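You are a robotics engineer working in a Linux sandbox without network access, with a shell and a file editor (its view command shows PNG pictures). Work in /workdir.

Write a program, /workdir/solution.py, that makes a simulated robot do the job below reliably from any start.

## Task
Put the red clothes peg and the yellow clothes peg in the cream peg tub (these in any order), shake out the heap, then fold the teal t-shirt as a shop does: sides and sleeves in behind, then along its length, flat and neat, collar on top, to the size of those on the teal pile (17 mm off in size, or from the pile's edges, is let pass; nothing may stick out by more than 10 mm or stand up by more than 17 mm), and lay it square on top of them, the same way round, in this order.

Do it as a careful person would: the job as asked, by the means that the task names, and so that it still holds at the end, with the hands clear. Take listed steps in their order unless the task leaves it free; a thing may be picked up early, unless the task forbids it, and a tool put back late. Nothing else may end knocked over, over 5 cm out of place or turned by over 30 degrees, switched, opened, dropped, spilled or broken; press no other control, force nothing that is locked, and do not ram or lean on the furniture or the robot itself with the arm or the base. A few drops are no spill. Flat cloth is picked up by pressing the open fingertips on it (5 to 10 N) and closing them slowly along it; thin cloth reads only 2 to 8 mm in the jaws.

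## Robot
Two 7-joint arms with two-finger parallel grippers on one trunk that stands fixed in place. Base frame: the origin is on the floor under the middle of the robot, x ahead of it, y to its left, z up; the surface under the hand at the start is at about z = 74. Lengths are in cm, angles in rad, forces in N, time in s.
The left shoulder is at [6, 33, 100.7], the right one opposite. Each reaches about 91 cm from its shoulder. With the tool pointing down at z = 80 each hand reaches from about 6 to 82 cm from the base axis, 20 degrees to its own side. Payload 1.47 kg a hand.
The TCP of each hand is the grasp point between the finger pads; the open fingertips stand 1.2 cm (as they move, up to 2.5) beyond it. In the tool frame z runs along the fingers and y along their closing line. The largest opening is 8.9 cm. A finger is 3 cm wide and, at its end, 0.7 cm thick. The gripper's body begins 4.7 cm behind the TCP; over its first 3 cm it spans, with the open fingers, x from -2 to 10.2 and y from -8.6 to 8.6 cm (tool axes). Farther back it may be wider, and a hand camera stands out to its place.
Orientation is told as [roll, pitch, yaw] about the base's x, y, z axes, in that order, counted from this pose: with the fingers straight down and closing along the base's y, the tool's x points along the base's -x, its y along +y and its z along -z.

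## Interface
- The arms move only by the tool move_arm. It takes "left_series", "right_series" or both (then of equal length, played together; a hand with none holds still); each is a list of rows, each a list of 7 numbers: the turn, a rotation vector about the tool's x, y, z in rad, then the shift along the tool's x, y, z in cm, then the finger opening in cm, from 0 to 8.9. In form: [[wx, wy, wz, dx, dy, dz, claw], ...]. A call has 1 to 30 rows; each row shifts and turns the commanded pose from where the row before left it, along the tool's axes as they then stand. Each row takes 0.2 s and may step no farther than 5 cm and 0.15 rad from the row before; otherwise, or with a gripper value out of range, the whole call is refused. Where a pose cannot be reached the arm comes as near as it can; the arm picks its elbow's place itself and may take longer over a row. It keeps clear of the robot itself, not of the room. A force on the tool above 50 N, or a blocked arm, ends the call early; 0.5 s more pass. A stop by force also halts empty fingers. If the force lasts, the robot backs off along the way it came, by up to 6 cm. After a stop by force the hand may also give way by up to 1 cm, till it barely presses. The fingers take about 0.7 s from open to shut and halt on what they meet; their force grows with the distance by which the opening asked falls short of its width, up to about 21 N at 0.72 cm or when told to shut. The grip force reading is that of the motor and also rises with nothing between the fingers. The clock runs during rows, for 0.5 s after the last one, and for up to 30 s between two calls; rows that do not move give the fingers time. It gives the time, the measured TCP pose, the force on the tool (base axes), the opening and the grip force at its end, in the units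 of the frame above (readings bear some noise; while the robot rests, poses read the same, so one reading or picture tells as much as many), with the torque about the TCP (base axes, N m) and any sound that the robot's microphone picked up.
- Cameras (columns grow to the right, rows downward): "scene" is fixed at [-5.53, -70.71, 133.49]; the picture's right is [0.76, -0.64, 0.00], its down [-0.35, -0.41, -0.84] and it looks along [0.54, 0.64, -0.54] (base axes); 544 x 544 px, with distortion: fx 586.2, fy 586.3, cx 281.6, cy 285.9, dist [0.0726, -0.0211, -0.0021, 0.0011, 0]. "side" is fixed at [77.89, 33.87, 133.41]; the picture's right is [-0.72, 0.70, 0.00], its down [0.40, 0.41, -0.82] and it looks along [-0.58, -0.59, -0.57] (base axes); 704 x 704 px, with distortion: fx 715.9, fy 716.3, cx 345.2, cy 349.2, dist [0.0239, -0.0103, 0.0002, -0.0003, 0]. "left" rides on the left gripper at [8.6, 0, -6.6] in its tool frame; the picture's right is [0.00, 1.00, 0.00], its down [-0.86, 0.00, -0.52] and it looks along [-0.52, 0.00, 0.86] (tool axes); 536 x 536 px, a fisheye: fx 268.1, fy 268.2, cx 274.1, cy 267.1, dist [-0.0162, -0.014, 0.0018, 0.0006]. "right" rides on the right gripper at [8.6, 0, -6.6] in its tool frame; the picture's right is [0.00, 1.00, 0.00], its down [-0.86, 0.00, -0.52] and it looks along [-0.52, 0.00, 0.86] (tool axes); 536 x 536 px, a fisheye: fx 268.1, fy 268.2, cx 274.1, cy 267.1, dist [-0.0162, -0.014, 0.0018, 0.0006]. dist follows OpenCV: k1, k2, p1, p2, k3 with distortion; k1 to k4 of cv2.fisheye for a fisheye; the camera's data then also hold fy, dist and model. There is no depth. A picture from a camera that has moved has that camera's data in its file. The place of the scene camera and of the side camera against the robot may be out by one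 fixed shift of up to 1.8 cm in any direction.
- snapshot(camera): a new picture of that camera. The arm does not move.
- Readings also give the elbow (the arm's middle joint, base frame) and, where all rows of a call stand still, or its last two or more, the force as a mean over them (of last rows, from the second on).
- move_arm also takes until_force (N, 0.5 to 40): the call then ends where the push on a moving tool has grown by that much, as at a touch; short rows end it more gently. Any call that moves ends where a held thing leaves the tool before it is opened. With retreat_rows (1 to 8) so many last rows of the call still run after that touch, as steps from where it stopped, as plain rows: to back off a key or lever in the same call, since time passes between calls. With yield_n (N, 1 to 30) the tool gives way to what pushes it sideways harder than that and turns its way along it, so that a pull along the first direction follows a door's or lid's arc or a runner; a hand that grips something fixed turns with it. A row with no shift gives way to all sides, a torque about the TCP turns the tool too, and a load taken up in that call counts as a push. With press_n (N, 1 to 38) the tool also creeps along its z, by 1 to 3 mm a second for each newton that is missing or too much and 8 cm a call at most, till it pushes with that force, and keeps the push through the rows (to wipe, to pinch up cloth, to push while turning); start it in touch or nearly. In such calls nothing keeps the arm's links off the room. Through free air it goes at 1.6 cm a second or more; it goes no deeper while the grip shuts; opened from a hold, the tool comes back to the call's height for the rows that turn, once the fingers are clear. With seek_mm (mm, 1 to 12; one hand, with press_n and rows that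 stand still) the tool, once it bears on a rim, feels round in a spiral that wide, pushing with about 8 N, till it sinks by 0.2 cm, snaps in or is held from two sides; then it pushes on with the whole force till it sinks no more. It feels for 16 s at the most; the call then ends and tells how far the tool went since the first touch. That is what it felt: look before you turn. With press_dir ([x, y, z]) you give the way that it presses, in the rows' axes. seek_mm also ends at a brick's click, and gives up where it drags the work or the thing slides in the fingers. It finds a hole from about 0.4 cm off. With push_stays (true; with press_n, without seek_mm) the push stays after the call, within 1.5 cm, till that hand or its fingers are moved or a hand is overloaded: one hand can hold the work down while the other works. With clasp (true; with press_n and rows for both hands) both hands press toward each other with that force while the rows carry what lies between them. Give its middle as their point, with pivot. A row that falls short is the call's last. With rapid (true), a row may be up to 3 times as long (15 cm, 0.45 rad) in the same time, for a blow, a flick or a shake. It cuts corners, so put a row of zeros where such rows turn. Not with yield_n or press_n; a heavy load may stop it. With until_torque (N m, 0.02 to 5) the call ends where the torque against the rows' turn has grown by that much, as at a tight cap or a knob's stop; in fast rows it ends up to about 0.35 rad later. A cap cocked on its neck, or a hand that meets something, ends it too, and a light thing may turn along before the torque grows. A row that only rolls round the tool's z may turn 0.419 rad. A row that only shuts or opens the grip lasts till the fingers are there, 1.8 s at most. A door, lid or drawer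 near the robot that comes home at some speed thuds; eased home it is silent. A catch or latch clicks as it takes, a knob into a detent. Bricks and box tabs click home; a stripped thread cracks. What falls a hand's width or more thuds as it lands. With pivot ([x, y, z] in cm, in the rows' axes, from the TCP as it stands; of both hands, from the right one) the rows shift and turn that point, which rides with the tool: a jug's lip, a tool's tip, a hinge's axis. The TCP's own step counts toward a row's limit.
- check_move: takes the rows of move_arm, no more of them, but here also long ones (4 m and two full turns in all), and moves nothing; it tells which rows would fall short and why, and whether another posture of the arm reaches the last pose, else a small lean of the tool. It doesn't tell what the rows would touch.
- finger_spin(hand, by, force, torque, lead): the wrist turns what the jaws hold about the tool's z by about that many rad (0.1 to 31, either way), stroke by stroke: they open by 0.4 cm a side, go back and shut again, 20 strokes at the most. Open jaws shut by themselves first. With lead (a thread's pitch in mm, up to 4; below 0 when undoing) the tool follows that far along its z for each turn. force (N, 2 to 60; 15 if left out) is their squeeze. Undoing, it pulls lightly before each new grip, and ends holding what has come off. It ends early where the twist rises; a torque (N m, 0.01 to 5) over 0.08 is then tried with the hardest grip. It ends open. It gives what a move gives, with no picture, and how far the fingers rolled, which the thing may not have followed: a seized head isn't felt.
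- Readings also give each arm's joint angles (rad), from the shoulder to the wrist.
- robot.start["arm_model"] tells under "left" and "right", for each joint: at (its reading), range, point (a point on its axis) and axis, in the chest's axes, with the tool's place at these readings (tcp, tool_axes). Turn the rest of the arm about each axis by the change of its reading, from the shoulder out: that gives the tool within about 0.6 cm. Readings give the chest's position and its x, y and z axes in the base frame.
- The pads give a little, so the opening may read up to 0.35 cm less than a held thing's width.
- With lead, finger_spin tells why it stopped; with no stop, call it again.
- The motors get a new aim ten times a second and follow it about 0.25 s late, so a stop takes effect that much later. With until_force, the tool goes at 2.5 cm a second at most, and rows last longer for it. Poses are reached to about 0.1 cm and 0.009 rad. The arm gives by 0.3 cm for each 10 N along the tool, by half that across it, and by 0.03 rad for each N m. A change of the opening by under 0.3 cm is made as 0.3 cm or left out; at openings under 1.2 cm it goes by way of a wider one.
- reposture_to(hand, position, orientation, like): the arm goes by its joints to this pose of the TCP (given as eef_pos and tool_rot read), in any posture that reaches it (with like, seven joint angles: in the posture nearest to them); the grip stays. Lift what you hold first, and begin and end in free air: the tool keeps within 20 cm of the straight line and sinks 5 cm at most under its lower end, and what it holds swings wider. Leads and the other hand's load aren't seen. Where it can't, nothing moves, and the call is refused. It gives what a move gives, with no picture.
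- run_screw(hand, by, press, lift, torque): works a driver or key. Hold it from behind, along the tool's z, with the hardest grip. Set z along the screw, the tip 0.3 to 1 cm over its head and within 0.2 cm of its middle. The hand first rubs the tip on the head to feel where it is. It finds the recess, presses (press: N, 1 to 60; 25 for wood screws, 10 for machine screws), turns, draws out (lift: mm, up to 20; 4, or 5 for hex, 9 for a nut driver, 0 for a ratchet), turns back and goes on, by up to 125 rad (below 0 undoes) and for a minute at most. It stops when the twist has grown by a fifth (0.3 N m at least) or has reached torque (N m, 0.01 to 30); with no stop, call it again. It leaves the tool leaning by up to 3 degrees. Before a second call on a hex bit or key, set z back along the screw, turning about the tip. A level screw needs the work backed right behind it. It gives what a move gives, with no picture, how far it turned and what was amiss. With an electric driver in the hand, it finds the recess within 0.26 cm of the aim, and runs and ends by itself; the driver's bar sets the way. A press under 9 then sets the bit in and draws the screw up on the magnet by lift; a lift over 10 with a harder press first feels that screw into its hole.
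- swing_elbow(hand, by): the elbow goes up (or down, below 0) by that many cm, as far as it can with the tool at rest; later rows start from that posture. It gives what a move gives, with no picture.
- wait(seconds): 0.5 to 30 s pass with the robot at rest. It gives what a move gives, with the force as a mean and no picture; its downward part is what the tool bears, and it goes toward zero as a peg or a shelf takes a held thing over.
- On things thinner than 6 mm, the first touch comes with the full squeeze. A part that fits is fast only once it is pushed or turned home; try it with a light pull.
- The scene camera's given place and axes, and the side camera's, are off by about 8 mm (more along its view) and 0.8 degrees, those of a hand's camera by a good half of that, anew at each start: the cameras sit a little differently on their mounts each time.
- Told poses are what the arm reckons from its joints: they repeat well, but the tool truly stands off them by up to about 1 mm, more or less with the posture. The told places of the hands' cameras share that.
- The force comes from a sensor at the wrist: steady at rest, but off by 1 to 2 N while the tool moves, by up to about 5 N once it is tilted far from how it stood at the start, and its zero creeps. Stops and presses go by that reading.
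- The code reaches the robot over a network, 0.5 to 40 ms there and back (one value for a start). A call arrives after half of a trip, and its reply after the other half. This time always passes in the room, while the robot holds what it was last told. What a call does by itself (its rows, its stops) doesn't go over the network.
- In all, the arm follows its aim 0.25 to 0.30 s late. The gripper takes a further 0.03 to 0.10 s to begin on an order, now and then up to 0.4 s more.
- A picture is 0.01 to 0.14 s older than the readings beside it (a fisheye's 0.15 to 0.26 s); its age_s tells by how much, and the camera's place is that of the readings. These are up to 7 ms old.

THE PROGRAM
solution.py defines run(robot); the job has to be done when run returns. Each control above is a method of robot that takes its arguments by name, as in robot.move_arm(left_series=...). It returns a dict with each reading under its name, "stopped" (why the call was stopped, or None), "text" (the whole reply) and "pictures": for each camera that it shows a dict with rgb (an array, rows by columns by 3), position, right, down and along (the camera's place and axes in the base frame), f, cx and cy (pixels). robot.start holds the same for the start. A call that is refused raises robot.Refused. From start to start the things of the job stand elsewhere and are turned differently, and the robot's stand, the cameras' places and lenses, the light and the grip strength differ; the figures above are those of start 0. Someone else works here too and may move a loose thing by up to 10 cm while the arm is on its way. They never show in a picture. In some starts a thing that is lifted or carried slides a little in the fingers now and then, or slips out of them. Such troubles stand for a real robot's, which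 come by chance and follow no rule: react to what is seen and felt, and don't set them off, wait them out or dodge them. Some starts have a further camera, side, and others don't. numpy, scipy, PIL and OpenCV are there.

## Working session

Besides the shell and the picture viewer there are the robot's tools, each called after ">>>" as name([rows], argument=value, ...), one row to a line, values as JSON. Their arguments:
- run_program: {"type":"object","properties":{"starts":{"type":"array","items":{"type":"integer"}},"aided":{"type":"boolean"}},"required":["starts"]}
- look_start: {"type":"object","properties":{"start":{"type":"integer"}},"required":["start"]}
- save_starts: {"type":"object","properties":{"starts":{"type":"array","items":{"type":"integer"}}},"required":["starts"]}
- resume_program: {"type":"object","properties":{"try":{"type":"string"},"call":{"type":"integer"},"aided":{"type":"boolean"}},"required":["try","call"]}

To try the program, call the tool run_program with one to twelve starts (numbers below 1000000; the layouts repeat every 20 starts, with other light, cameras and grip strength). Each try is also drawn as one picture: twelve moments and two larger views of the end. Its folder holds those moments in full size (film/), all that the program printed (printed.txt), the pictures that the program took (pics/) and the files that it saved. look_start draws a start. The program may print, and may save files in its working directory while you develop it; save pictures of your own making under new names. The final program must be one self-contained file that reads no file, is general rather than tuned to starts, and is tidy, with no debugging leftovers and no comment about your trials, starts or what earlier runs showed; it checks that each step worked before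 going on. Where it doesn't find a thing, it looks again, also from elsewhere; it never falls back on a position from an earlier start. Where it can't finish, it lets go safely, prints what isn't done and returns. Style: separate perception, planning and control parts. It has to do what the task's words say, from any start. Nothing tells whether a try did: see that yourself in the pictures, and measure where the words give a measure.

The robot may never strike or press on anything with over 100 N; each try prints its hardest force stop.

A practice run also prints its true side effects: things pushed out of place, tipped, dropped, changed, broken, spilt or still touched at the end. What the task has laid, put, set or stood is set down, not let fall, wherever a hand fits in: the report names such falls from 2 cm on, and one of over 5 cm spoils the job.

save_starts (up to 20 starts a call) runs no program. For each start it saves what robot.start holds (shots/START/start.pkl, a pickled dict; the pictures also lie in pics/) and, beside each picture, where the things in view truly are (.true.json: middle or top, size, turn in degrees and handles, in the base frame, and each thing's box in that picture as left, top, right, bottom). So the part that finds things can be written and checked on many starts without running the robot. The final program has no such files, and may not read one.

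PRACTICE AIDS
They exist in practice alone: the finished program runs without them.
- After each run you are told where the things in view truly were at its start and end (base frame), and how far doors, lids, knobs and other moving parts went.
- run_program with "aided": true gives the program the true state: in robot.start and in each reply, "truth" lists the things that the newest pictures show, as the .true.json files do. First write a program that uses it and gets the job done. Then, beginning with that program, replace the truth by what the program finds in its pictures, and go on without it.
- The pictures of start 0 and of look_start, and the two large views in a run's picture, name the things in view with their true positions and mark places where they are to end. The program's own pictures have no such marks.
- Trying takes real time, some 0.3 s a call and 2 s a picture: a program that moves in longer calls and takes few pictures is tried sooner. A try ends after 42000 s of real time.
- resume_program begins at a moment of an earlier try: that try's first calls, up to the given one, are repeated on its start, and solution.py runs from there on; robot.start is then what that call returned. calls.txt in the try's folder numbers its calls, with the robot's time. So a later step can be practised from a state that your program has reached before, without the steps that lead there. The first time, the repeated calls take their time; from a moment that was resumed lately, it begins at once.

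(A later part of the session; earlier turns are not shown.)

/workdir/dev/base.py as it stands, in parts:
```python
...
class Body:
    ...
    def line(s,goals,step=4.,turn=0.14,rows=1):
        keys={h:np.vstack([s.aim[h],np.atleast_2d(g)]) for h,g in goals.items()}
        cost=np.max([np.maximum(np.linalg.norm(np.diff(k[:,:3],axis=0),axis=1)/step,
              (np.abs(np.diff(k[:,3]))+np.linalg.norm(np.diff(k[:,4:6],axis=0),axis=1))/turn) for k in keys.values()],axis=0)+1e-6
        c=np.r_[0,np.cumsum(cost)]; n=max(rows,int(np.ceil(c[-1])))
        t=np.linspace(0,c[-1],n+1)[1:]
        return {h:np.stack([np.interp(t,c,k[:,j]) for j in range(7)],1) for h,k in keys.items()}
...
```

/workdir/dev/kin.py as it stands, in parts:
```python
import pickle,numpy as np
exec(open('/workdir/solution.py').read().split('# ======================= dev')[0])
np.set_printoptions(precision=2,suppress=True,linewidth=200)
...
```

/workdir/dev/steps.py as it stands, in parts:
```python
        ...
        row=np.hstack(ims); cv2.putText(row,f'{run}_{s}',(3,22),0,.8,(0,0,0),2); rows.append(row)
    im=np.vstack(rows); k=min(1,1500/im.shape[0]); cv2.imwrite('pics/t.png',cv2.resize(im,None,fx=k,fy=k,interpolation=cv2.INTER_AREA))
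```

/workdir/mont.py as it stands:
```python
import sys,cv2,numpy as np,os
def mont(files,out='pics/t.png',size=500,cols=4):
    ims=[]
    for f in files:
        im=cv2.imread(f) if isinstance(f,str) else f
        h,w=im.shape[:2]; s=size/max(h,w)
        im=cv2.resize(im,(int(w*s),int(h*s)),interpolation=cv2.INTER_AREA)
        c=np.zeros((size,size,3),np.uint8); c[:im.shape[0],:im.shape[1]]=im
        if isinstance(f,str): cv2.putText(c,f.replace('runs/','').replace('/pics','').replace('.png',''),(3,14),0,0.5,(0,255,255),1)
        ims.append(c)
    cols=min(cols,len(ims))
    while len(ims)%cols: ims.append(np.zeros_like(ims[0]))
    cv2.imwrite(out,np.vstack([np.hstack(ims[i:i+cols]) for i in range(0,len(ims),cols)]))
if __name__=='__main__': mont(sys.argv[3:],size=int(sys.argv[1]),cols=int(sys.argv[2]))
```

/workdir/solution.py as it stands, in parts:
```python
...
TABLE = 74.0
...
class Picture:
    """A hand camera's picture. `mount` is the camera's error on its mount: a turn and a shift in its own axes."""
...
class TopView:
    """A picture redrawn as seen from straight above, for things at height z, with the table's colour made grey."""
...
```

```bash
cd /workdir; for s in 133 138; do echo == $s; cut -c1-330 runs/025_start$s/log.txt | grep -i "stop\|reach\|short\|Traceback\|END" | sed -n 1,60p; done; cat dev/wrap.py
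```

```text
== 133
END 377
== 138
#10 t=15.2 rt=4 n=15 fold/fold_over L[31.1, 2.2, 83.0] F[-0.1, 0.3, 0.1] g0.0 j[0.5,0.0,0.4,2.5,0.0,0.7,2.3] R[28.6, -11.7, 84.1] F[0.0, 0.1, 0.0] g0.0 j[0.4,-0.4,0.4,2.8,0.2,0.7,2.3] stopped in row 2 (right hand): the held thing left the tool; the commanded pose is now the 
END 1262


# ======================= development wrapper =======================
import os, sys, time, pickle, traceback
_LOG = open('log.txt', 'w'); _T0 = time.time()
np.set_printoptions(precision=2, suppress=True, linewidth=250)
def log(*a): print(*a, file=_LOG, flush=True)
def start_no(): return int(os.getcwd().split('start')[-1].split('_')[0])
def where():
    names = []; f = sys._getframe(1)
    while f:
        if type(f.f_locals.get('self')).__name__ == 'Job' and not f.f_code.co_name.startswith('<'): names.append(f.f_code.co_name)
        f = f.f_back
    return [n for n in names[::-1] if n not in ('fold_and_stack', 'rise_to', 'views_of_board', 'search')] or ['-']
class Timeout(BaseException): pass
BUDGET = 9000
class Proxy:
    close_ups = True
    def __init__(s, r): s.r = r; s.start = r.start; s.Refused = r.Refused; s.n = 0; s.job = None; s.cam = 'side' if 'side' in r.start['pictures'] else 'scene'; s.truth = None
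    def move_arm(s, **k):
        if time.time() - _T0 > BUDGET: raise Timeout()
        t0 = time.time(); r = s.r.move_arm(**k); s.n += 1; w = where(); s.last = r
        hs = [h for h in HANDS if h + '_series' in k]
        extra = ' | '.join(l for l in r['text'].split('\n') if not l.startswith(('time', 'left_', 'right_', 'chest')) and 'joints allow' not in l and not l.startswith('stopped'))
        log(f"#{s.n} t={r['time']} rt={time.time()-t0:.0f} n={len(k[hs[0]+'_series'])} {'/'.join(w[-2:])}", *[f"{h[0].upper()}{np.round(r[h+'_eef_pos'],1).tolist()} F{r[h+'_ft_force']} g{r[h+'_finger_gap']} " + (f"j{np.round(r[h+'_joint angles'],1).tolist()}".replace(' ', '') if 'carry_packet' in w or 'fold' in w else f"e{np.round(r[h+'_elbow']).astype(int).tolist()}") for h in hs],
            *[f'{a}={b}' for a, b in k.items() if 'series' not in a and a != 'rapid'], (r['stopped'] or '')[:90], extra[:250])
        if w[-1] == 'carry_packet' and s.close_ups and (s.job.arms.holding() or 'press_n' in k):
            s.outside(w[-1])
            for h in HANDS: cv2.imwrite(f'h{s.n:03d}_{h}.jpg', s.r.snapshot(camera=h)['pictures'][h]['rgb'][..., ::-1]); s.n += 1
        elif s.job and s.job.arms.holding() and any(r[h + '_finger_gap'] > .08 for h in hs) and 'peg' not in ''.join(w) and 'press_n' not in k: s.outside(w[-1])
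        return r
    def reposture_to(s, **k):
        t0 = time.time()
        try: r = s.r.reposture_to(**k)
        except s.Refused as e: log('   reposture refused', e); raise
        s.n += 1; h = k['hand']; log(f"#{s.n} t={r['time']} rt={time.time()-t0:.0f} reposture {h}", s.job.arms.reading[h + '_joint angles'], '->', r[h + '_joint angles'], r[h + '_elbow'], np.subtract(r[h + '_eef_pos'], k['position']))
        return r
    def outside(s, tag):
        for cam in ([c for c in ('scene', 'side') if c in s.start['pictures']] if tag == 'carry_packet' else [s.cam]):
            p = s.r.snapshot(camera=cam)['pictures'][cam]; s.n += 1; im = p['rgb'][..., ::-1]
            if tag == 'carry_packet':
                c = np.mean([s.job.arms.aim[h][:3] if False else s.last[h + '_eef_pos'] for h in HANDS], 0); c[2] = max(c[2] - 11, 80)
                q = (c - p['position']) @ np.array([p['right'], p['down'], p['along']]).T; k = 400 / 36 * q[2] / p['f']
                u, v = q[0] / q[2] * p['f'] + p['cx'], q[1] / q[2] * p['f'] + p['cy']
                im = cv2.warpAffine(np.ascontiguousarray(im), np.array([[k, 0, 200 - k * u], [0, k, 200 - k * v]]), (400, 400), flags=cv2.INTER_CUBIC)
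                cv2.imwrite(f'o{s.n:03d}_{cam}_{tag}.jpg', im)
            else: cv2.imwrite(f'o{s.n:03d}_{tag}.jpg', im)
    def snapshot(s, camera):
        r = s.r.snapshot(camera=camera); s.n += 1; w = where(); s.truth = r.get('truth')
        pickle.dump(dict(r['pictures'][camera], truth=r.get('truth'), mount=s.job.cameras.mounts[camera], gap=s.job.arms.gap(camera), board=s.job.board and tuple(s.job.board), where=w), open(f'v{s.n:03d}_{camera}.pkl', 'wb'))
        t = [t for t in r.get('truth') or [] if t['name'] == 'teal t-shirt']
        log(f'#{s.n} snap {camera}', '/'.join(w[-2:]), {k: t[0][k] for k in ('own_corners', 'neck', 'lies_open', 'top_z') if k in t[0]} if t and camera == RIGHT and 'peg' not in ''.join(w) and 'survey' not in w else '')
        if camera == RIGHT and ('look_at_shirt' in w or 'stack' in w): s.outside('look')
        return r
def _spy(owner, name, show):
    f = getattr(owner, name) if isinstance(owner, type) else owner[name]
    def g(*a, **k):
        r = f(*a, **k); log('   >', name, show(r, *a)); return r
    if isinstance(owner, type): setattr(owner, name, g)
    else: owner[name] = g
_spy(Silhouette, 'lying', lambda r, s: r and ('UP' if r.face_up else 'dn', 'FLAT' if r.flat else 'hem', round(distance(*r.hem), 1), r.place.origin, round(wrapped(r.place.angle - PI), 3)))
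_spy(globals(), 'hands_would_cross', lambda r, *a: ('TURN' if r else 'HEM', [p.at for p in a[0].values()]))
_spy(globals(), 'side_fold', lambda r, s, sh, side: (side, [s.extent(sh, 1, *band) for band in ((2, 8), (10, 20), (24, 30), (32, 38))]))
_spy(globals(), 'length_fold', lambda r, s, sh: (0, [s.extent(sh, 1, *band) for band in ((2, 8), (10, 20), (24, 30), (32, 38))]))
_spy(globals(), 'end_pinches', lambda r, *a: (a[2], [p.at for p in r.values()]))
_spy(globals(), 'find_pile', lambda r, *a: r)
_spy(globals(), 'find_board', lambda r, *a: r)
_spy(globals(), 'packet_frame', lambda r, s, sh: (r, 'len', s.extent(r[0], 0, 4.5, 6), s.extent(r[0], 0, -6, -4.5), 'w', s.extent(r[0], 1, -7, -3), s.extent(r[0], 1, 4, 7)))
_mi = Mishap.__init__
def _mishap(s, *a): log('   !! Mishap', a, where()); _mi(s, *a)
Mishap.__init__ = _mishap
_ji = Job.__init__
def _job(s, robot): _ji(s, robot); robot.job = s
Job.__init__ = _job
_run = run
def variant(n): pass
def main(p): _run(p)
def run(robot):
    variant(start_no())
    try: main(Proxy(robot))
    except Timeout: log('TIMEOUT'); print('dev timeout')
    except Exception: log(traceback.format_exc()); print('CRASH')
    log('END', round(time.time() - _T0))
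```

```bash
cd /workdir; cat src/p1_camera.py src/p2_things.py src/p3_shirt.py
```

```text
# ---------------------------------------------------------------------------
# Perception: cameras
# ---------------------------------------------------------------------------

class Picture:
    """A hand camera's picture. `mount` is the camera's error on its mount: a turn and a shift in its own axes."""

    def __init__(self, data, mount=np.zeros(6), opening=8.9):
        self.data = data
        self.finger_at = 0.04 + 0.043 * opening
        self.rgb = data["rgb"]
        told = np.array([data["right"], data["down"], data["along"]], float).T
        self.axes = told @ Rotation.from_rotvec(mount[:3]).as_matrix()
        self.position = np.asarray(data["position"], float) + told @ mount[3:]
        self.focal = np.array([data["f"], data["fy"]])
        self.centre = np.array([data["cx"], data["cy"]])

    def _bent(self, angle):
        k, square = self.data["dist"], angle * angle
        return angle * (1 + square * (k[0] + square * (k[1] + square * (k[2] + square * k[3]))))

    def pixels(self, points):
        seen = (np.asarray(points, float) - self.position) @ self.axes
        radius = np.hypot(seen[..., 0], seen[..., 1]) + 1e-9
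        angle = np.arctan2(radius, seen[..., 2])
        pixels = seen[..., :2] * (self._bent(angle) / radius)[..., None] * self.focal + self.centre
        return np.where((angle < 1.2)[..., None], pixels, -1e4)

    def bearings(self, pixels):
        """Unit rays in the camera's own axes."""
        flat = (np.asarray(pixels, float) - self.centre) / self.focal
        bent = np.linalg.norm(flat, axis=-1) + 1e-9
        angle = bent.copy()
        for _ in range(5):
            angle += bent - self._bent(angle)
        return np.concatenate([flat * (np.sin(angle) / bent)[..., None], np.cos(angle)[..., None]], -1)

    def usable(self):
        """Pixels inside the fisheye's circle that do not show the gripper."""
        rows, columns = np.indices(self.rgb.shape[:2])
        x, y = (columns - self.centre[0]) / self.focal[0], (rows - self.centre[1]) / self.focal[1]
        gripper = (y > 0.62) | ((y > 0.16) & (np.abs(np.abs(x) - self.finger_at - 0.5 * (y - 0.16)) < 0.09 + 0.6 * (y - 0.16)))
        return ((np.hypot(x, y) < 1.06) & ~gripper).astype(np.uint8)


def matched_bearings(pictures):
    """Features that two pictures share, as (first picture, second picture, rays in the first, rays in the second)."""
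    sift = cv2.SIFT_create(nfeatures=3000, contrastThreshold=0.006, enable_precise_upscale=True)
    rays, looks = [], []
    for picture in pictures:
        points, look = sift.detectAndCompute(cv2.cvtColor(picture.rgb, cv2.COLOR_RGB2GRAY), picture.usable())
        rays.append(picture.bearings([point.pt for point in points]))
        looks.append(np.sqrt(look / (look.sum(1, keepdims=True) + 1e-6)))
    pairs = []
    for i, j in itertools.combinations(range(len(pictures)), 2):
        a, b = rays[i] @ pictures[i].axes.T, rays[j] @ pictures[j].axes.T
        base = unit(pictures[j].position - pictures[i].position)
        normals = np.cross(base, a)
        normals /= np.linalg.norm(normals, axis=1, keepdims=True)
        can_meet = (np.abs(normals @ b.T) < 0.06) & ((a @ base)[:, None] > b @ base - 0.05) & (a @ b.T > 0.7)
        unlike = np.where(can_meet, np.sqrt(np.maximum(2 - 2 * looks[i] @ looks[j].T, 0)), 2)
        own = np.arange(len(a))
        best, second = np.argsort(unlike, 1)[:, :2].T
        good = (unlike[own, best] < np.minimum(0.8 * unlike[own, second], 0.42)) & (unlike.argmin(0)[best] == own)
        pairs.append((i, j, rays[i][good], rays[j][best[good]]))
    return pairs


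def calibrate_mount(shots):
    """The mount error that makes the features matched between one camera's pictures meet in space."""
    pairs = matched_bearings([Picture(shot) for shot in shots])

    def misses(mount):
        mounted = [Picture(shot, mount) for shot in shots]
        out = []
        for i, j, first, second in pairs:
            a, b = first @ mounted[i].axes.T, second @ mounted[j].axes.T
            base = unit(mounted[j].position - mounted[i].position)
            spread = np.hypot(np.linalg.norm(np.cross(base, a), axis=1), np.linalg.norm(np.cross(base, b), axis=1))
            out.append(np.cross(a, b) @ base / (spread + 1e-6))
        return np.concatenate(out)

    expected = np.array([0.01, 0.01, 0.01, 0.5, 0.5, 0.5])
    mount = np.zeros(6)
    for noise in (0.015, 0.005, 0.002):
        fit = least_squares(lambda m: np.r_[misses(m) / noise, 0.5 * m / expected], mount, loss="cauchy", x_scale=expected)
        mount = fit.x
    return mount


class TopView:
    """A picture redrawn as seen from straight above, for things at height z, with the table's colour made grey."""

    def __init__(self, picture, z, x_range, y_range, cell=0.15):
        self.cell = cell
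        self.corner = np.array([x_range[0], y_range[0]], float)
        x, y = np.meshgrid(np.arange(*x_range, cell), np.arange(*y_range, cell), indexing="ij")
        self.points = np.stack([x, y], -1)
        pixels = picture.pixels(np.stack([x, y, np.full_like(x, z)], -1)).astype(np.float32)
        self.seen = cv2.remap(picture.usable(), pixels, None, cv2.INTER_NEAREST) > 0
        rgb = cv2.remap(picture.rgb, pixels, None, cv2.INTER_LINEAR).astype(np.float32)
        self.rgb = cv2.GaussianBlur(rgb / table_colour(picture), (0, 0), 0.12 / cell)

    def cells(self, points):
        return (np.asarray(points, float) - self.corner) / self.cell

    def sample(self, field, points):
        cells = self.cells(points).astype(np.float32).reshape(-1, 1, 2)[..., ::-1]
        values = cv2.remap(field, np.ascontiguousarray(cells), None, cv2.INTER_LINEAR, borderMode=cv2.BORDER_REPLICATE)
        return values.reshape(np.shape(points)[:-1])

    def patches(self, mask, least_area):
        """Connected parts of a mask, largest first."""
        count, labels, stats, _ = cv2.connectedComponentsWithStats(mask.astype(np.uint8))
        areas = stats[:, cv2.CC_STAT_AREA] * self.cell ** 2
        return [labels == k for k in sorted(range(1, count), key=lambda k: -areas[k]) if areas[k] >= least_area]

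    def outline(self, mask):
        contours, _ = cv2.findContours(mask.astype(np.uint8), cv2.RETR_EXTERNAL, cv2.CHAIN_APPROX_NONE)
        return self.corner + max(contours, key=len)[:, 0, ::-1] * self.cell

    def depth(self, mask):
        """Distance to the mask's edge: positive inside, negative outside."""
        inside = cv2.distanceTransform(mask.astype(np.uint8), cv2.DIST_L2, 5)
        outside = cv2.distanceTransform((~mask).astype(np.uint8), cv2.DIST_L2, 5)
        return np.where(mask, inside - 0.5, 0.5 - outside).astype(np.float32) * self.cell

    def grown(self, mask, by):
        size = 2 * int(round(abs(by) / self.cell)) + 1
        disc = cv2.getStructuringElement(cv2.MORPH_ELLIPSE, (size, size))
        return (cv2.dilate if by > 0 else cv2.erode)(mask.astype(np.uint8), disc) > 0

    def area(self, mask):
        return float(mask.sum()) * self.cell ** 2

    def coloured(self, colour, paler=0.0):
        """Where the view has a colour; `paler` lets weaker shades of yellow and red pass."""
        red, green, blue = np.moveaxis(self.rgb, -1, 0)
        cool = (green + blue) / 2
        if colour == "teal":
            return (red < 0.66 * cool) & (cool - red > 0.06) & self.seen
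        masks = {
            "yellow": lambda: (blue < (0.6 + paler) * green) & (green > 0.7 * red),
            "red": lambda: (green < (0.57 + 0.7 * paler) * red) & (blue < 0.68 * red) & (blue > 0.8 * green),
            "pink": lambda: (green < 0.72 * red) & (blue > 1.08 * green),
            "wood": lambda: (blue < 0.74 * red) & (green > 0.62 * red) & (green < red),
        }
        return masks[colour]() & (red > 0.25) & self.seen


def table_colour(picture):
    x, y = np.meshgrid(np.arange(26, 80, 1.0), np.arange(-70, 30, 1.0))
    pixels = picture.pixels(np.stack([x, y, np.full_like(x, TABLE)], -1)).astype(np.float32)
    seen = cv2.remap(picture.usable(), pixels, None, cv2.INTER_NEAREST) > 0
    colours = cv2.remap(picture.rgb, pixels, None, cv2.INTER_LINEAR)[seen].astype(np.float32) + 1
    plain = colours[colours.min(1) > 0.62 * colours.max(1)]
    return np.median(plain if len(plain) > 20 else colours, axis=0)


class Edge:
    """A line with the thing on its left, to be matched with a field that is +1 on the thing and -1 beside it."""

    def __init__(self, *lines, margin=0.8):
        points, inward = [], []
        for a, b in (pair for line in lines for pair in zip(line, line[1:])):
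            count = int(np.ceil(distance(a, b) / 0.8))
            points += [np.add(a, np.subtract(b, a) * (k + 0.5) / count) for k in range(count)]
            inward += [left_of(unit(np.subtract(b, a)))] * count
        self.points = np.array(points)
        self.probes = np.array([self.points + margin * np.array(inward), self.points - margin * np.array(inward)])

    def match(self, view, field, place):
        inside, outside = view.sample(field, place.world(self.probes))
        return float(np.mean(inside - outside) / 2)

    def settle(self, view, field, place):
        """The best matching frame near `place`."""
        middle = self.points.mean(0)

        def shifted(frame):
            return Place(frame.world(-middle), frame.angle)

        start = Place(place.world(middle), place.angle)
        return shifted(refined(start, lambda frame: -self.match(view, field, shifted(frame)), 0.4, 0.04))

    def search(self, view, field, angles):
        """The best matching frame anywhere in the view."""
        stride = int(round(0.45 / view.cell))
        coarse, middle = np.ascontiguousarray(field[::stride, ::stride]), self.points.mean(0)
        found = []
        for angle in angles:
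            cells = np.round(Place(np.zeros(2), angle).world(self.probes - middle) / (stride * view.cell)).astype(int)
            radius = np.abs(cells).max()
            kernel = np.zeros((2 * radius + 1,) * 2, np.float32)
            for side, weight in zip(cells + radius, (1, -1)):
                np.add.at(kernel, tuple(side.T), weight)
            score = cv2.filter2D(coarse, -1, kernel, borderType=cv2.BORDER_REPLICATE)
            at = view.points[::stride, ::stride][np.unravel_index(score.argmax(), score.shape)]
            found.append((score.max(), Place(Place(at, angle).world(-middle), angle)))
        return self.settle(view, field, max(found, key=lambda item: item[0])[1])


def refined(place, cost, shift, turn):
    """The frame near `place` with the least cost."""
    start = np.array([*place.origin, place.angle])
    simplex = start + np.vstack([np.zeros(3), np.diag([shift, shift, turn])])
    options = dict(initial_simplex=simplex, xatol=4e-3, fatol=1e-4)
    best = minimize(lambda q: cost(Place(q[:2], q[2])), start, method="Nelder-Mead", options=options).x
    return Place(best[:2], best[2])

# ---------------------------------------------------------------------------
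# Perception: pegs, tub, board and pile
# ---------------------------------------------------------------------------

WORK_X, WORK_Y = (20, 80), (-82, 10)
Pile = namedtuple("Pile", "place length width")


def box_around(points):
    """Smallest rectangle round the points: its frame (first axis along the long side), length and width."""
    corners = cv2.boxPoints(cv2.minAreaRect(points.astype(np.float32))).astype(float)
    short, long = sorted((corners[1] - corners[0], corners[2] - corners[1]), key=np.linalg.norm)
    return Place(corners.mean(0), heading(long)), np.linalg.norm(long), np.linalg.norm(short)


def cloth_patches(view, least_area=40):
    """Teal patches with the print on them filled in."""
    teal = view.coloured("teal")
    yellow = view.coloured("yellow", 0.1)
    cloth = teal | (yellow & view.grown(view.grown(teal, 2.2), -2.2))
    patches = []
    for patch in view.patches(view.grown(view.grown(cloth, 0.3), -0.3), least_area):
        for hole in view.patches(~patch, 0)[1:]:
            if view.area(hole) < 3 or yellow[hole].mean() > 0.3:
                patch = patch | hole
        patches.append(patch)
    return patches


def find_peg(picture, colour, floor=BOARD_TOP):
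    """The peg's frame, first axis along it; None if it is not in view."""
    view = TopView(picture, floor + 0.6 * PEG_HEIGHT, WORK_X, WORK_Y, 0.1)
    mask = view.coloured(colour)
    for patch in cloth_patches(view):
        mask &= ~patch
    for patch in view.patches(view.grown(view.grown(mask, 0.6), -0.6), 3.0):
        points = view.points[patch]
        _, length, width = box_around(points)
        if abs(length - PEG_LENGTH) < 1.8 and width < 3.6:
            frame = Place(points.mean(0), heading(np.linalg.svd(points - points.mean(0), full_matrices=False)[2][0]))
            along = frame.local(points)[:, 0]
            return Place(frame.world([(along.min() + along.max()) / 2, 0]), frame.angle)
    return None


def find_tub(picture):
    """The tub's frame, from the bright line of its square rim; None if it is not in view."""
    view = TopView(picture, BOARD_TOP + TUB_HEIGHT, WORK_X, WORK_Y)
    pale = view.rgb.min(-1)
    ridge = cv2.morphologyEx(pale, cv2.MORPH_TOPHAT, cv2.getStructuringElement(cv2.MORPH_ELLIPSE, (9, 9)))
    ridge = cv2.GaussianBlur(np.minimum(ridge, 0.15) * (pale > 0.6) * view.seen, (0, 0), 1.0)
    half, steps = TUB_SIDE / 2 - 0.15, np.linspace(-3.4, 3.4, 18)
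    sides = np.array([Place(np.zeros(2), k * PI / 2).world([(half, s) for s in steps]) for k in range(4)])

    def support(place):
        return np.sqrt(view.sample(ridge, place.world(sides)).mean(1)).mean()

    guesses = []
    for angle in np.arange(0, PI / 2, 0.07):
        score = 0
        for side in Place(np.zeros(2), angle).world(sides):
            kernel = np.zeros((91, 91), np.float32)
            kernel[tuple(np.round(side / view.cell + 45).astype(int).T)] = 1 / len(side)
            score = score + np.sqrt(np.maximum(cv2.filter2D(ridge, -1, kernel), 0))
        guesses.append(Place(view.points[np.unravel_index(score.argmax(), score.shape)], angle))
    place = refined(max(guesses, key=support), lambda place: -support(place), 0.3, 0.04)
    return place if support(place) > 0.17 else None


def peg_in_tub(picture, tub, colour):
    view = TopView(picture, BOARD_TOP + TUB_FLOOR + 0.6 * PEG_HEIGHT, WORK_X, WORK_Y)
    inside = np.abs(tub.local(view.points)).max(-1) < TUB_SIDE / 2 - 0.8
    return view.area(view.coloured(colour, 0.1) & inside) > 1.0


def find_board(picture):
    """The board's frame, first axis along its short side and away from the robot; None if it is not in view."""
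    view = TopView(picture, BOARD_TOP, WORK_X, WORK_Y)
    wood = view.grown(view.grown(view.coloured("wood"), -0.3), 0.3)
    bare = (view.rgb.min(-1) > 0.86 * view.rgb.max(-1)) & view.seen
    field = cv2.GaussianBlur(wood.astype(np.float32) - bare, (0, 0), 2)
    rim = Edge([BOARD_CORNERS[k % 4] for k in range(5)], margin=0.5)
    place = rim.search(view, field, np.arange(-PI / 2, PI / 2, 0.04))
    return place if rim.match(view, field, place) > 0.3 else None


def find_pile(picture, board, top=PILE_TOP):
    """The pile on the board, its frame pointing to the collar (the print is nearer the other end); None if not seen."""
    view = TopView(picture, top - 1.2, WORK_X, (-85, 40))
    for patch in cloth_patches(view, 250):
        place, length, width = box_around(view.points[patch])
        if distance(place.origin, board.origin) < 16 and length < 30:
            on_print = view.points[patch & view.coloured("yellow")]
            if len(on_print) and place.local(on_print.mean(0))[0] > 0:
                place = Place(place.origin, wrapped(place.angle + PI))
            return Pile(place, length, width)
    return None


def pile_outline(pictures, pile, top):
    """The outline that pictures taken from above the pile's corners agree on, and so free of parallax."""
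    x, y = pile.place.origin
    views = [TopView(picture, top - 2.2, (x - 20, x + 20), (y - 18, y + 18), 0.1) for picture in pictures]
    masks = [(cloth_patches(view, 250) or [~view.seen])[0] | ~view.seen for view in views]
    return views[0].outline(np.all(masks, 0) & np.any([view.seen for view in views], 0))


def squared_up(pile, outline):
    """The pile with its frame and size fitted to the straight sides of its outline."""
    along, across = pile.place.local(outline).T
    beside = np.abs(along) < 0.3 * pile.length
    (slope_a, left), (slope_b, right) = (np.polyfit(along[side], across[side], 1) for side in (beside & (across > 0), beside & (across < 0)))
    frame = Place(pile.place.world([0, (left + right) / 2]), pile.place.angle + (slope_a + slope_b) / 2)
    along, across = frame.local(outline).T
    near, far = np.median(along[(along < 0) & (np.abs(across) < 0.3 * pile.width)]), along.max()
    return Pile(Place(frame.world([(near + far) / 2, 0]), frame.angle), far - near, left - right)


def overhang(outline, pile):
    """How far an outline reaches beyond the pile's edges at most."""
    return float((np.abs(pile.place.local(outline)) - np.array([pile.length, pile.width]) / 2).max())


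def find_basin(picture):
    """Points along the rim of the pink washing tub; none if it is not in view."""
    view = TopView(picture, TABLE + BASIN_HEIGHT, (20, 90), (-10, 60), 0.3)
    patches = view.patches(view.coloured("pink"), 30)
    return view.outline(patches[0]) if patches else np.empty((0, 2))


# ---------------------------------------------------------------------------
# Perception: the shirt
# ---------------------------------------------------------------------------

# The flat shirt's outline in its own frame, which starts at the hem's middle and points to the collar.
HALF_WIDTH, SHIRT_LENGTH = 15.9, 43.5
PRINT_AT = (27.0, 0.0)
OUTLINE_PLAY = 1.5
TOP = Edge([(40.3, -12.5), (43.5, -5.3), (42.3, -2.7), (42, 0), (42.3, 2.7), (43.5, 5.3), (40.3, 12.5)],
           [(21, HALF_WIDTH), (11, HALF_WIDTH)], [(11, -HALF_WIDTH), (21, -HALF_WIDTH)], margin=OUTLINE_PLAY)
Lying = namedtuple("Lying", "place hem flat face_up")


def frame_of_hem(ends):
    return Place(ends.mean(0), heading(ends[1] - ends[0]) + PI / 2)


class Silhouette:
    """The loose shirt's outline on the table, as far as several pictures agree on it."""

    def __init__(self, pictures, board):
        views = [TopView(picture, TABLE + 0.4, (12, 84), (-42, 42)) for picture in pictures]
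        self.view = view = views[0]
        yellow = [each.coloured("yellow") for each in views]
        cloth = [each.coloured("teal") | each.coloured("yellow", 0.1) for each in views]
        agreed = np.any(cloth, 0) & np.all([mask | ~each.seen for mask, each in zip(cloth, views)], 0)
        on_board = board.local(view.points)
        off_board = (np.abs(on_board) > BOARD_HALF + 0.5).any(-1) & (on_board[..., 1] > 0)
        patches = view.patches(view.grown(view.grown(agreed & off_board, 0.45), -0.45), 40)
        if not patches:
            raise Mishap("the shirt is not in view")
        mask = ~view.patches(~patches[0], 0)[0]
        self.outline = view.outline(mask)
        self.points = view.points[mask]
        self.printed = view.points[mask & np.any(yellow, 0)]
        self.field = np.clip(view.depth(mask) / OUTLINE_PLAY, -1, 1)

    def corners(self, arm=26):
        """Indices of the outline's sharp outward turns, judged over `arm` points to each side."""
        ahead = np.roll(self.outline, -arm, 0) - self.outline
        directions = np.arctan2(ahead[:, 1], ahead[:, 0])
        turns = wrapped(directions - np.roll(directions, arm))
        return np.flatnonzero((turns > 0.7) & (turns == maximum_filter1d(turns, arm, mode="wrap")))

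    def hem(self, arm=50):
        """The hem's ends: square corners a shirt's width apart on a straight edge. None if there are none."""
        found = []
        for i, j in itertools.permutations(self.corners(), 2):
            ends, last = self.outline[[i, j]], (j - i) % len(self.outline)
            local = Place(ends[0], heading(ends[1] - ends[0])).local(np.roll(self.outline, -i, 0))
            length, bow = local[last, 0], np.abs(local[:last, 1]).max()
            if 26 < length < 34.5 and bow < 3.2 and self.print_fits(frame_of_hem(ends)):
                slants = [abs(heading(side) - PI / 2) for side in (local[-arm], local[(last + arm) % len(local)] - local[last])]
                if max(slants) < 0.7:
                    found.append((abs(length - 2 * HALF_WIDTH) / 4 + bow / 2 + sum(slants), ends))
        return min(found, key=lambda item: item[0])[1] if found else None

    def print_area(self, chosen=slice(None)):
        return len(self.printed[chosen]) * self.view.cell ** 2

    def print_fits(self, shirt):
        return self.print_area() < 10 or distance(shirt.local(self.printed.mean(0)), PRINT_AT) < 11

    def lying(self):
        """How the shirt lies; None while its hem is not free."""
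        hem = self.hem()
        if hem is None:
            return None
        by_hem = frame_of_hem(hem)
        by_top = TOP.settle(self.view, self.field, by_hem)
        if TOP.match(self.view, self.field, by_top) > 0.78 and distance(by_hem.origin, by_top.origin) < 2.5:
            place = Place(by_hem.origin, heading(by_top.world([SHIRT_LENGTH, 0]) - by_hem.origin))
            return Lying(place, hem, True, self.print_area() > 10)
        return Lying(by_hem, hem, False, self.fish_faces_left(by_hem))

    def fish_faces_left(self, shirt):
        """True of a shirt on its back, also with its top turned over: the printed fish's body is left of the axis."""
        across = shirt.local(self.printed)[:, 1]
        if self.print_area() > 20:
            across -= (across.min() + across.max()) / 2
        return self.print_area(np.abs(across - 2.6) < 1.5) > self.print_area(np.abs(across + 2.6) < 1.5)

    def extent(self, frame, axis, low, high):
        """Least and greatest reach along one axis of a frame, typical of the band from `low` to `high` on the other."""
        local = frame.local(self.points)
        bands = [local[np.abs(local[:, 1 - axis] - at) < 0.3, axis] for at in np.linspace(low, high, 7)]
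        reaches = [(band.min(), band.max()) for band in bands if len(band)]
        if len(reaches) < 4:
            raise Mishap("the shirt does not lie where it should")
        return np.median(reaches, axis=0)

    def outward(self, tip):
        """The way in which a corner of the outline points."""
        near = self.points[np.linalg.norm(self.points - tip, axis=1) < 4.5]
        return unit(tip - near.mean(0))
```

```bash
cd /workdir; ls dev; ls runs | tail -30; ls shots | head -50; grep -h "stopped in" runs/024_*/log.txt | cut -c1-300 | head -30; for d in runs/024_*; do echo $d $(grep -c "passed its limit" $d/log.txt); done
```

```text
b1.py
b2.py
b3.py
b4.py
b5.py
b6.py
base.py
close.py
cmp.py
dry.py
dry2.py
dry3.py
dry4.py
e1.py
e2.py
e3.py
e4.py
e5.py
e6.py
e7.py
e8.py
e9.py
ed.py
edge.py
fin.py
hang.py
hmap.py
hmap2.py
kin.py
kin2.py
kin3.py
lay.py
load.py
mock.py
mounts008.pkl
pk.py
pre.py
rt.py
sils.py
steps.py
stereo.py
story.py
t1.py
t2.py
tcal.py
tcal2.py
them.py
tmask.py
tpink.py
tthings.py
tuck.py
tvs.py
wrap.py
zoom.py
zs.py
021_start109
021_start110
021_start111
021_start112
021_start113
021_start117
022_start107
022_start112
022_start113
023_start101
023_start102
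023_start112
023_start113
023_start118
024_start100
024_start101
024_start102
024_start104
024_start105
024_start108
024_start109
024_start110
024_start111
024_start112
024_start113
024_start117
025_start120
025_start132
025_start133
025_start138
0
1
10
11
12
13
14
15
16
17
18
19
2
3
4
5
6
7
8
9
#26 t=26.6 rt=6 n=7 put_peg_away/set_peg_down R[50.6, -32.9, 77.9] F[0.1, -0.3, 0.4] g1.48 e[19, -36, 128] until_force=3 stopped in row 7 (right hand): the force on the tool changed by as much as was asked; the  
#42 t=46.9 rt=9 n=6 put_peg_away/set_peg_down R[50.5, -36.0, 77.9] F[-0.1, -0.3, 0.2] g1.48 e[18, -37, 128] until_force=3 stopped in row 6 (right hand): the force on the tool changed by as much as was asked; the  
#58 t=74.7 rt=984 n=29 spread_out/shake_out L[41.0, 19.2, 115.4] F[0.0, -2.6, -0.2] g0.44 e[2, 33, 130] R[41.0, -23.2, 115.4] F[-0.3, 2.1, -0.2] g0.44 e[2, -36, 130] until_force=3 stopped in row 26 (left hand): the force on the tool changed by as much as was asked; the  
#105 t=137.3 rt=156 n=7 fold/fold_over L[27.7, 3.6, 76.8] F[0.9, 0.3, 3.6] g1.44 e[11, 28, 130] R[26.9, -10.3, 76.7] F[0.4, -0.8, 3.9] g1.4 e[6, -30, 130] press_n=6 stopped in row 5 (right hand): the force on the tool passed its limit at 50 N (the reading left hand out of reach, approached as far as
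#26 t=26.5 rt=6 n=6 put_peg_away/set_peg_down R[49.3, -36.6, 77.8] F[-0.3, -0.1, 0.6] g1.47 e[18, -36, 128] until_force=3 stopped in row 6 (right hand): the force on the tool changed by as much as was asked; the  
#42 t=46.3 rt=8 n=6 put_peg_away/set_peg_down R[49.0, -39.7, 77.9] F[-0.1, 0.3, 0.6] g1.47 e[17, -37, 128] until_force=3 stopped in row 6 (right hand): the force on the tool changed by as much as was asked; the  
#58 t=74.2 rt=883 n=29 spread_out/shake_out L[40.9, 18.8, 115.5] F[-0.2, -2.3, -0.2] g0.53 e[3, 35, 130] R[41.1, -22.8, 115.4] F[-0.1, 2.1, -0.3] g0.35 e[2, -35, 130] until_force=3 stopped in row 25 (right hand): the force on the tool changed by as much as was asked; the 
#26 t=26.8 rt=6 n=6 put_peg_away/set_peg_down R[47.6, -36.9, 77.9] F[-0.2, -0.4, 0.7] g1.48 e[16, -35, 128] until_force=3 stopped in row 6 (right hand): the force on the tool changed by as much as was asked; the  
#42 t=45.9 rt=8 n=6 put_peg_away/set_peg_down R[47.5, -40.0, 77.9] F[-0.3, -0.2, 0.1] g1.48 e[17, -36, 128] until_force=3 stopped in row 6 (right hand): the force on the tool changed by as much as was asked; the  
#58 t=78.5 rt=551 n=29 spread_out/shake_out L[42.6, 16.6, 115.5] F[0.0, -0.8, -0.6] g0.36 e[5, 33, 130] R[39.3, -25.4, 115.4] F[0.2, 0.2, -0.2] g0.36 e[0, -36, 130] until_force=3 stopped in row 25 (right hand): the force on the tool changed by as much as was asked; the 
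#147 t=191.5 rt=142 n=8 carry_packet/carry_packet L[40.8, 2.4, 77.1] F[-0.9, -1.0, 3.9] g1.52 j[-0.0,0.4,0.7,2.4,0.2,0.3,-2.9] R[38.0, -11.7, 76.9] F[2.7, 0.8, 15.0] g1.52 j[0.2,0.1,0.4,2.7,0.6,0.2,-3.0] press_n=6 stopped in row 6 (right hand): the force on the tool passed its limit at 73 N (the rea
#26 t=27.3 rt=6 n=6 put_peg_away/set_peg_down R[49.5, -35.4, 77.9] F[-0.4, -0.2, 0.8] g1.47 e[18, -36, 128] until_force=3 stopped in row 6 (right hand): the force on the tool changed by as much as was asked; the  
#42 t=46.5 rt=8 n=6 put_peg_away/set_peg_down R[49.4, -38.5, 77.9] F[0.1, 0.3, 0.4] g1.47 e[18, -37, 128] until_force=3 stopped in row 6 (right hand): the force on the tool changed by as much as was asked; the  
#58 t=77.7 rt=666 n=29 spread_out/shake_out L[40.9, 20.4, 115.4] F[0.0, -2.9, -0.3] g0.51 e[2, 35, 130] R[40.9, -24.7, 115.5] F[0.3, 2.5, 0.1] g0.51 e[1, -36, 130] until_force=3 stopped in row 29 (left hand): the force on the tool changed by as much as was asked; the  
#26 t=26.0 rt=6 n=6 put_peg_away/set_peg_down R[46.8, -34.0, 77.9] F[-0.3, -0.2, 0.5] g1.54 e[16, -34, 129] until_force=3 stopped in row 6 (right hand): the force on the tool changed by as much as was asked; the  
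#42 t=45.1 rt=8 n=6 put_peg_away/set_peg_down R[47.0, -37.3, 77.9] F[-0.3, -0.2, 0.5] g1.47 e[16, -35, 129] until_force=3 stopped in row 6 (right hand): the force on the tool changed by as much as was asked; the  
#58 t=78.8 rt=576 n=29 spread_out/shake_out L[41.2, 18.9, 115.4] F[0.0, -3.2, -0.4] g0.48 e[4, 36, 130] R[40.8, -23.5, 115.4] F[-0.2, 2.8, -0.4] g0.45 e[1, -36, 130] until_force=3 stopped in row 26 (right hand): the force on the tool changed by as much as was asked; the 
#20 t=18.2 rt=5 n=7 put_peg_away/pick_peg R[37.6, -30.4, 77.3] F[0.1, -0.2, 1.5] g3.56 e[9, -32, 130] until_force=6 stopped in row 7 (right hand): the force on the tool changed by as much as was asked; the  
#26 t=25.8 rt=6 n=6 put_peg_away/set_peg_down R[48.8, -33.2, 77.7] F[-0.1, -0.2, 0.7] g1.57 e[17, -35, 128] until_force=3 stopped in row 6 (right hand): the force on the tool changed by as much as was asked; the  
#42 t=44.7 rt=7 n=6 put_peg_away/set_peg_down R[48.8, -36.0, 77.9] F[0.1, -0.4, 0.6] g1.49 e[17, -35, 128] until_force=3 stopped in row 6 (right hand): the force on the tool changed by as much as was asked; the  
#58 t=76.9 rt=650 n=29 spread_out/shake_out L[41.6, 18.3, 115.3] F[0.1, -2.8, 0.0] g0.43 e[3, 34, 130] R[40.4, -24.2, 115.4] F[0.0, 2.7, -0.7] g0.65 e[1, -35, 130] until_force=3 stopped in row 26 (right hand): the force on the tool changed by as much as was asked; the 
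#159 t=202.0 rt=280 n=8 carry_packet/carry_packet L[42.2, 5.8, 76.9] F[0.6, 2.0, 3.8] g1.65 j[-0.3,0.4,0.8,2.4,0.1,0.3,-3.0] R[39.9, -9.6, 77.1] F[0.5, 0.7, 3.6] g1.43 j[0.0,0.2,0.6,2.6,0.6,0.2,-3.1] press_n=6 stopped in row 6 (right hand): the force on the tool passed its limit at 63 N (the reading
#26 t=26.2 rt=6 n=6 put_peg_away/set_peg_down R[48.6, -31.9, 77.8] F[0.4, -0.1, 0.7] g1.48 e[17, -36, 128] until_force=3 stopped in row 6 (right hand): the force on the tool changed by as much as was asked; the  
#42 t=45.0 rt=8 n=6 put_peg_away/set_peg_down R[48.5, -35.2, 77.9] F[0.4, 0.1, 0.7] g1.48 e[17, -36, 128] until_force=3 stopped in row 6 (right hand): the force on the tool changed by as much as was asked; the  
#58 t=85.9 rt=383 n=29 spread_out/shake_out L[40.9, 19.3, 115.3] F[0.0, -2.8, -0.1] g0.44 e[2, 35, 130] R[41.0, -23.5, 115.4] F[0.1, 2.7, -0.3] g0.68 e[2, -35, 130] until_force=3 stopped in row 27 (left hand): the force on the tool changed by as much as was asked; the  
#26 t=27.2 rt=5 n=6 put_peg_away/set_peg_down R[48.6, -33.2, 77.9] F[-0.1, 0.0, 0.9] g1.48 e[17, -35, 128] until_force=3 stopped in row 6 (right hand): the force on the tool changed by as much as was asked; the  
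#42 t=48.2 rt=7 n=6 put_peg_away/set_peg_down R[48.7, -36.1, 77.9] F[-0.2, 0.1, 1.0] g1.52 e[17, -36, 128] until_force=3 stopped in row 6 (right hand): the force on the tool changed by as much as was asked; the  
#58 t=78.3 rt=530 n=29 spread_out/shake_out L[41.0, 19.2, 115.4] F[0.0, -2.1, 0.0] g0.44 e[3, 36, 130] R[41.0, -23.0, 115.4] F[-0.4, 2.4, 0.1] g0.48 e[2, -35, 130] until_force=3 stopped in row 26 (right hand): the force on the tool changed by as much as was asked; the 
#117 t=157.4 rt=70 n=7 fold/fold_over L[28.0, 5.6, 76.8] F[1.1, 0.5, 3.2] g2.44 e[10, 28, 130] R[26.9, -8.0, 76.7] F[1.2, 0.0, 3.7] g2.36 e[8, -29, 130] press_n=6 stopped in row 4 (left hand): the force on the tool passed its limit at 51 N (the readings stops so far: 1, the hardest at 51 N
#26 t=27.4 rt=5 n=6 put_peg_away/set_peg_down R[46.9, -39.3, 77.9] F[0.1, -0.3, 0.6] g1.49 e[16, -36, 129] until_force=3 stopped in row 6 (right hand): the force on the tool changed by as much as was asked; the  
runs/024_start100 1
runs/024_start101 0
runs/024_start102 1
runs/024_start104 0
runs/024_start105 0
runs/024_start108 1
runs/024_start109 0
runs/024_start110 1
runs/024_start111 1
runs/024_start112 1
runs/024_start113 0
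runs/024_start117 0
```

```bash
cd /workdir; cat dev/load.py | head -40; cat > dev/tedge.py <<'EOF'
import pickle,sys,numpy as np,cv2
exec(open('solution.py').read().split('# ======================= development')[0])
ims=[]
for n in range(20):
    s=pickle.load(open(f'shots/{n}/start.pkl','rb'))
    p=Picture(s['pictures']['left'])
    v=TopView(p,TABLE,(10,40),(-30,30),0.15)
    im=np.clip(v.rgb*150,0,255).astype(np.uint8).copy()
    for x in (15,20,25,30): cv2.line(im,(0,int((x-10)/.15)),(20,int((x-10)/.15)),(255,0,0),1); cv2.putText(im,str(x),(22,int((x-10)/.15)+4),0,.4,(255,0,0))
    cv2.putText(im,str(n),(350,20),0,.7,(255,255,0),2)
    ims.append(im)
cv2.imwrite('pics/t.png',np.vstack([np.hstack(ims[i:i+4]) for i in range(0,20,4)])[...,::-1])
EOF
python dev/tedge.py
```

```text
import pickle,glob,sys,time,os
sys.path.insert(0,'/workdir')
exec(compile(''.join(open(f).read() for f in sorted(glob.glob('/workdir/src/p*.py'))),'src','exec'))
np.set_printoptions(precision=3,suppress=True,linewidth=200)
from mont import mont
def pk(f): return pickle.load(open(f,'rb'))
```

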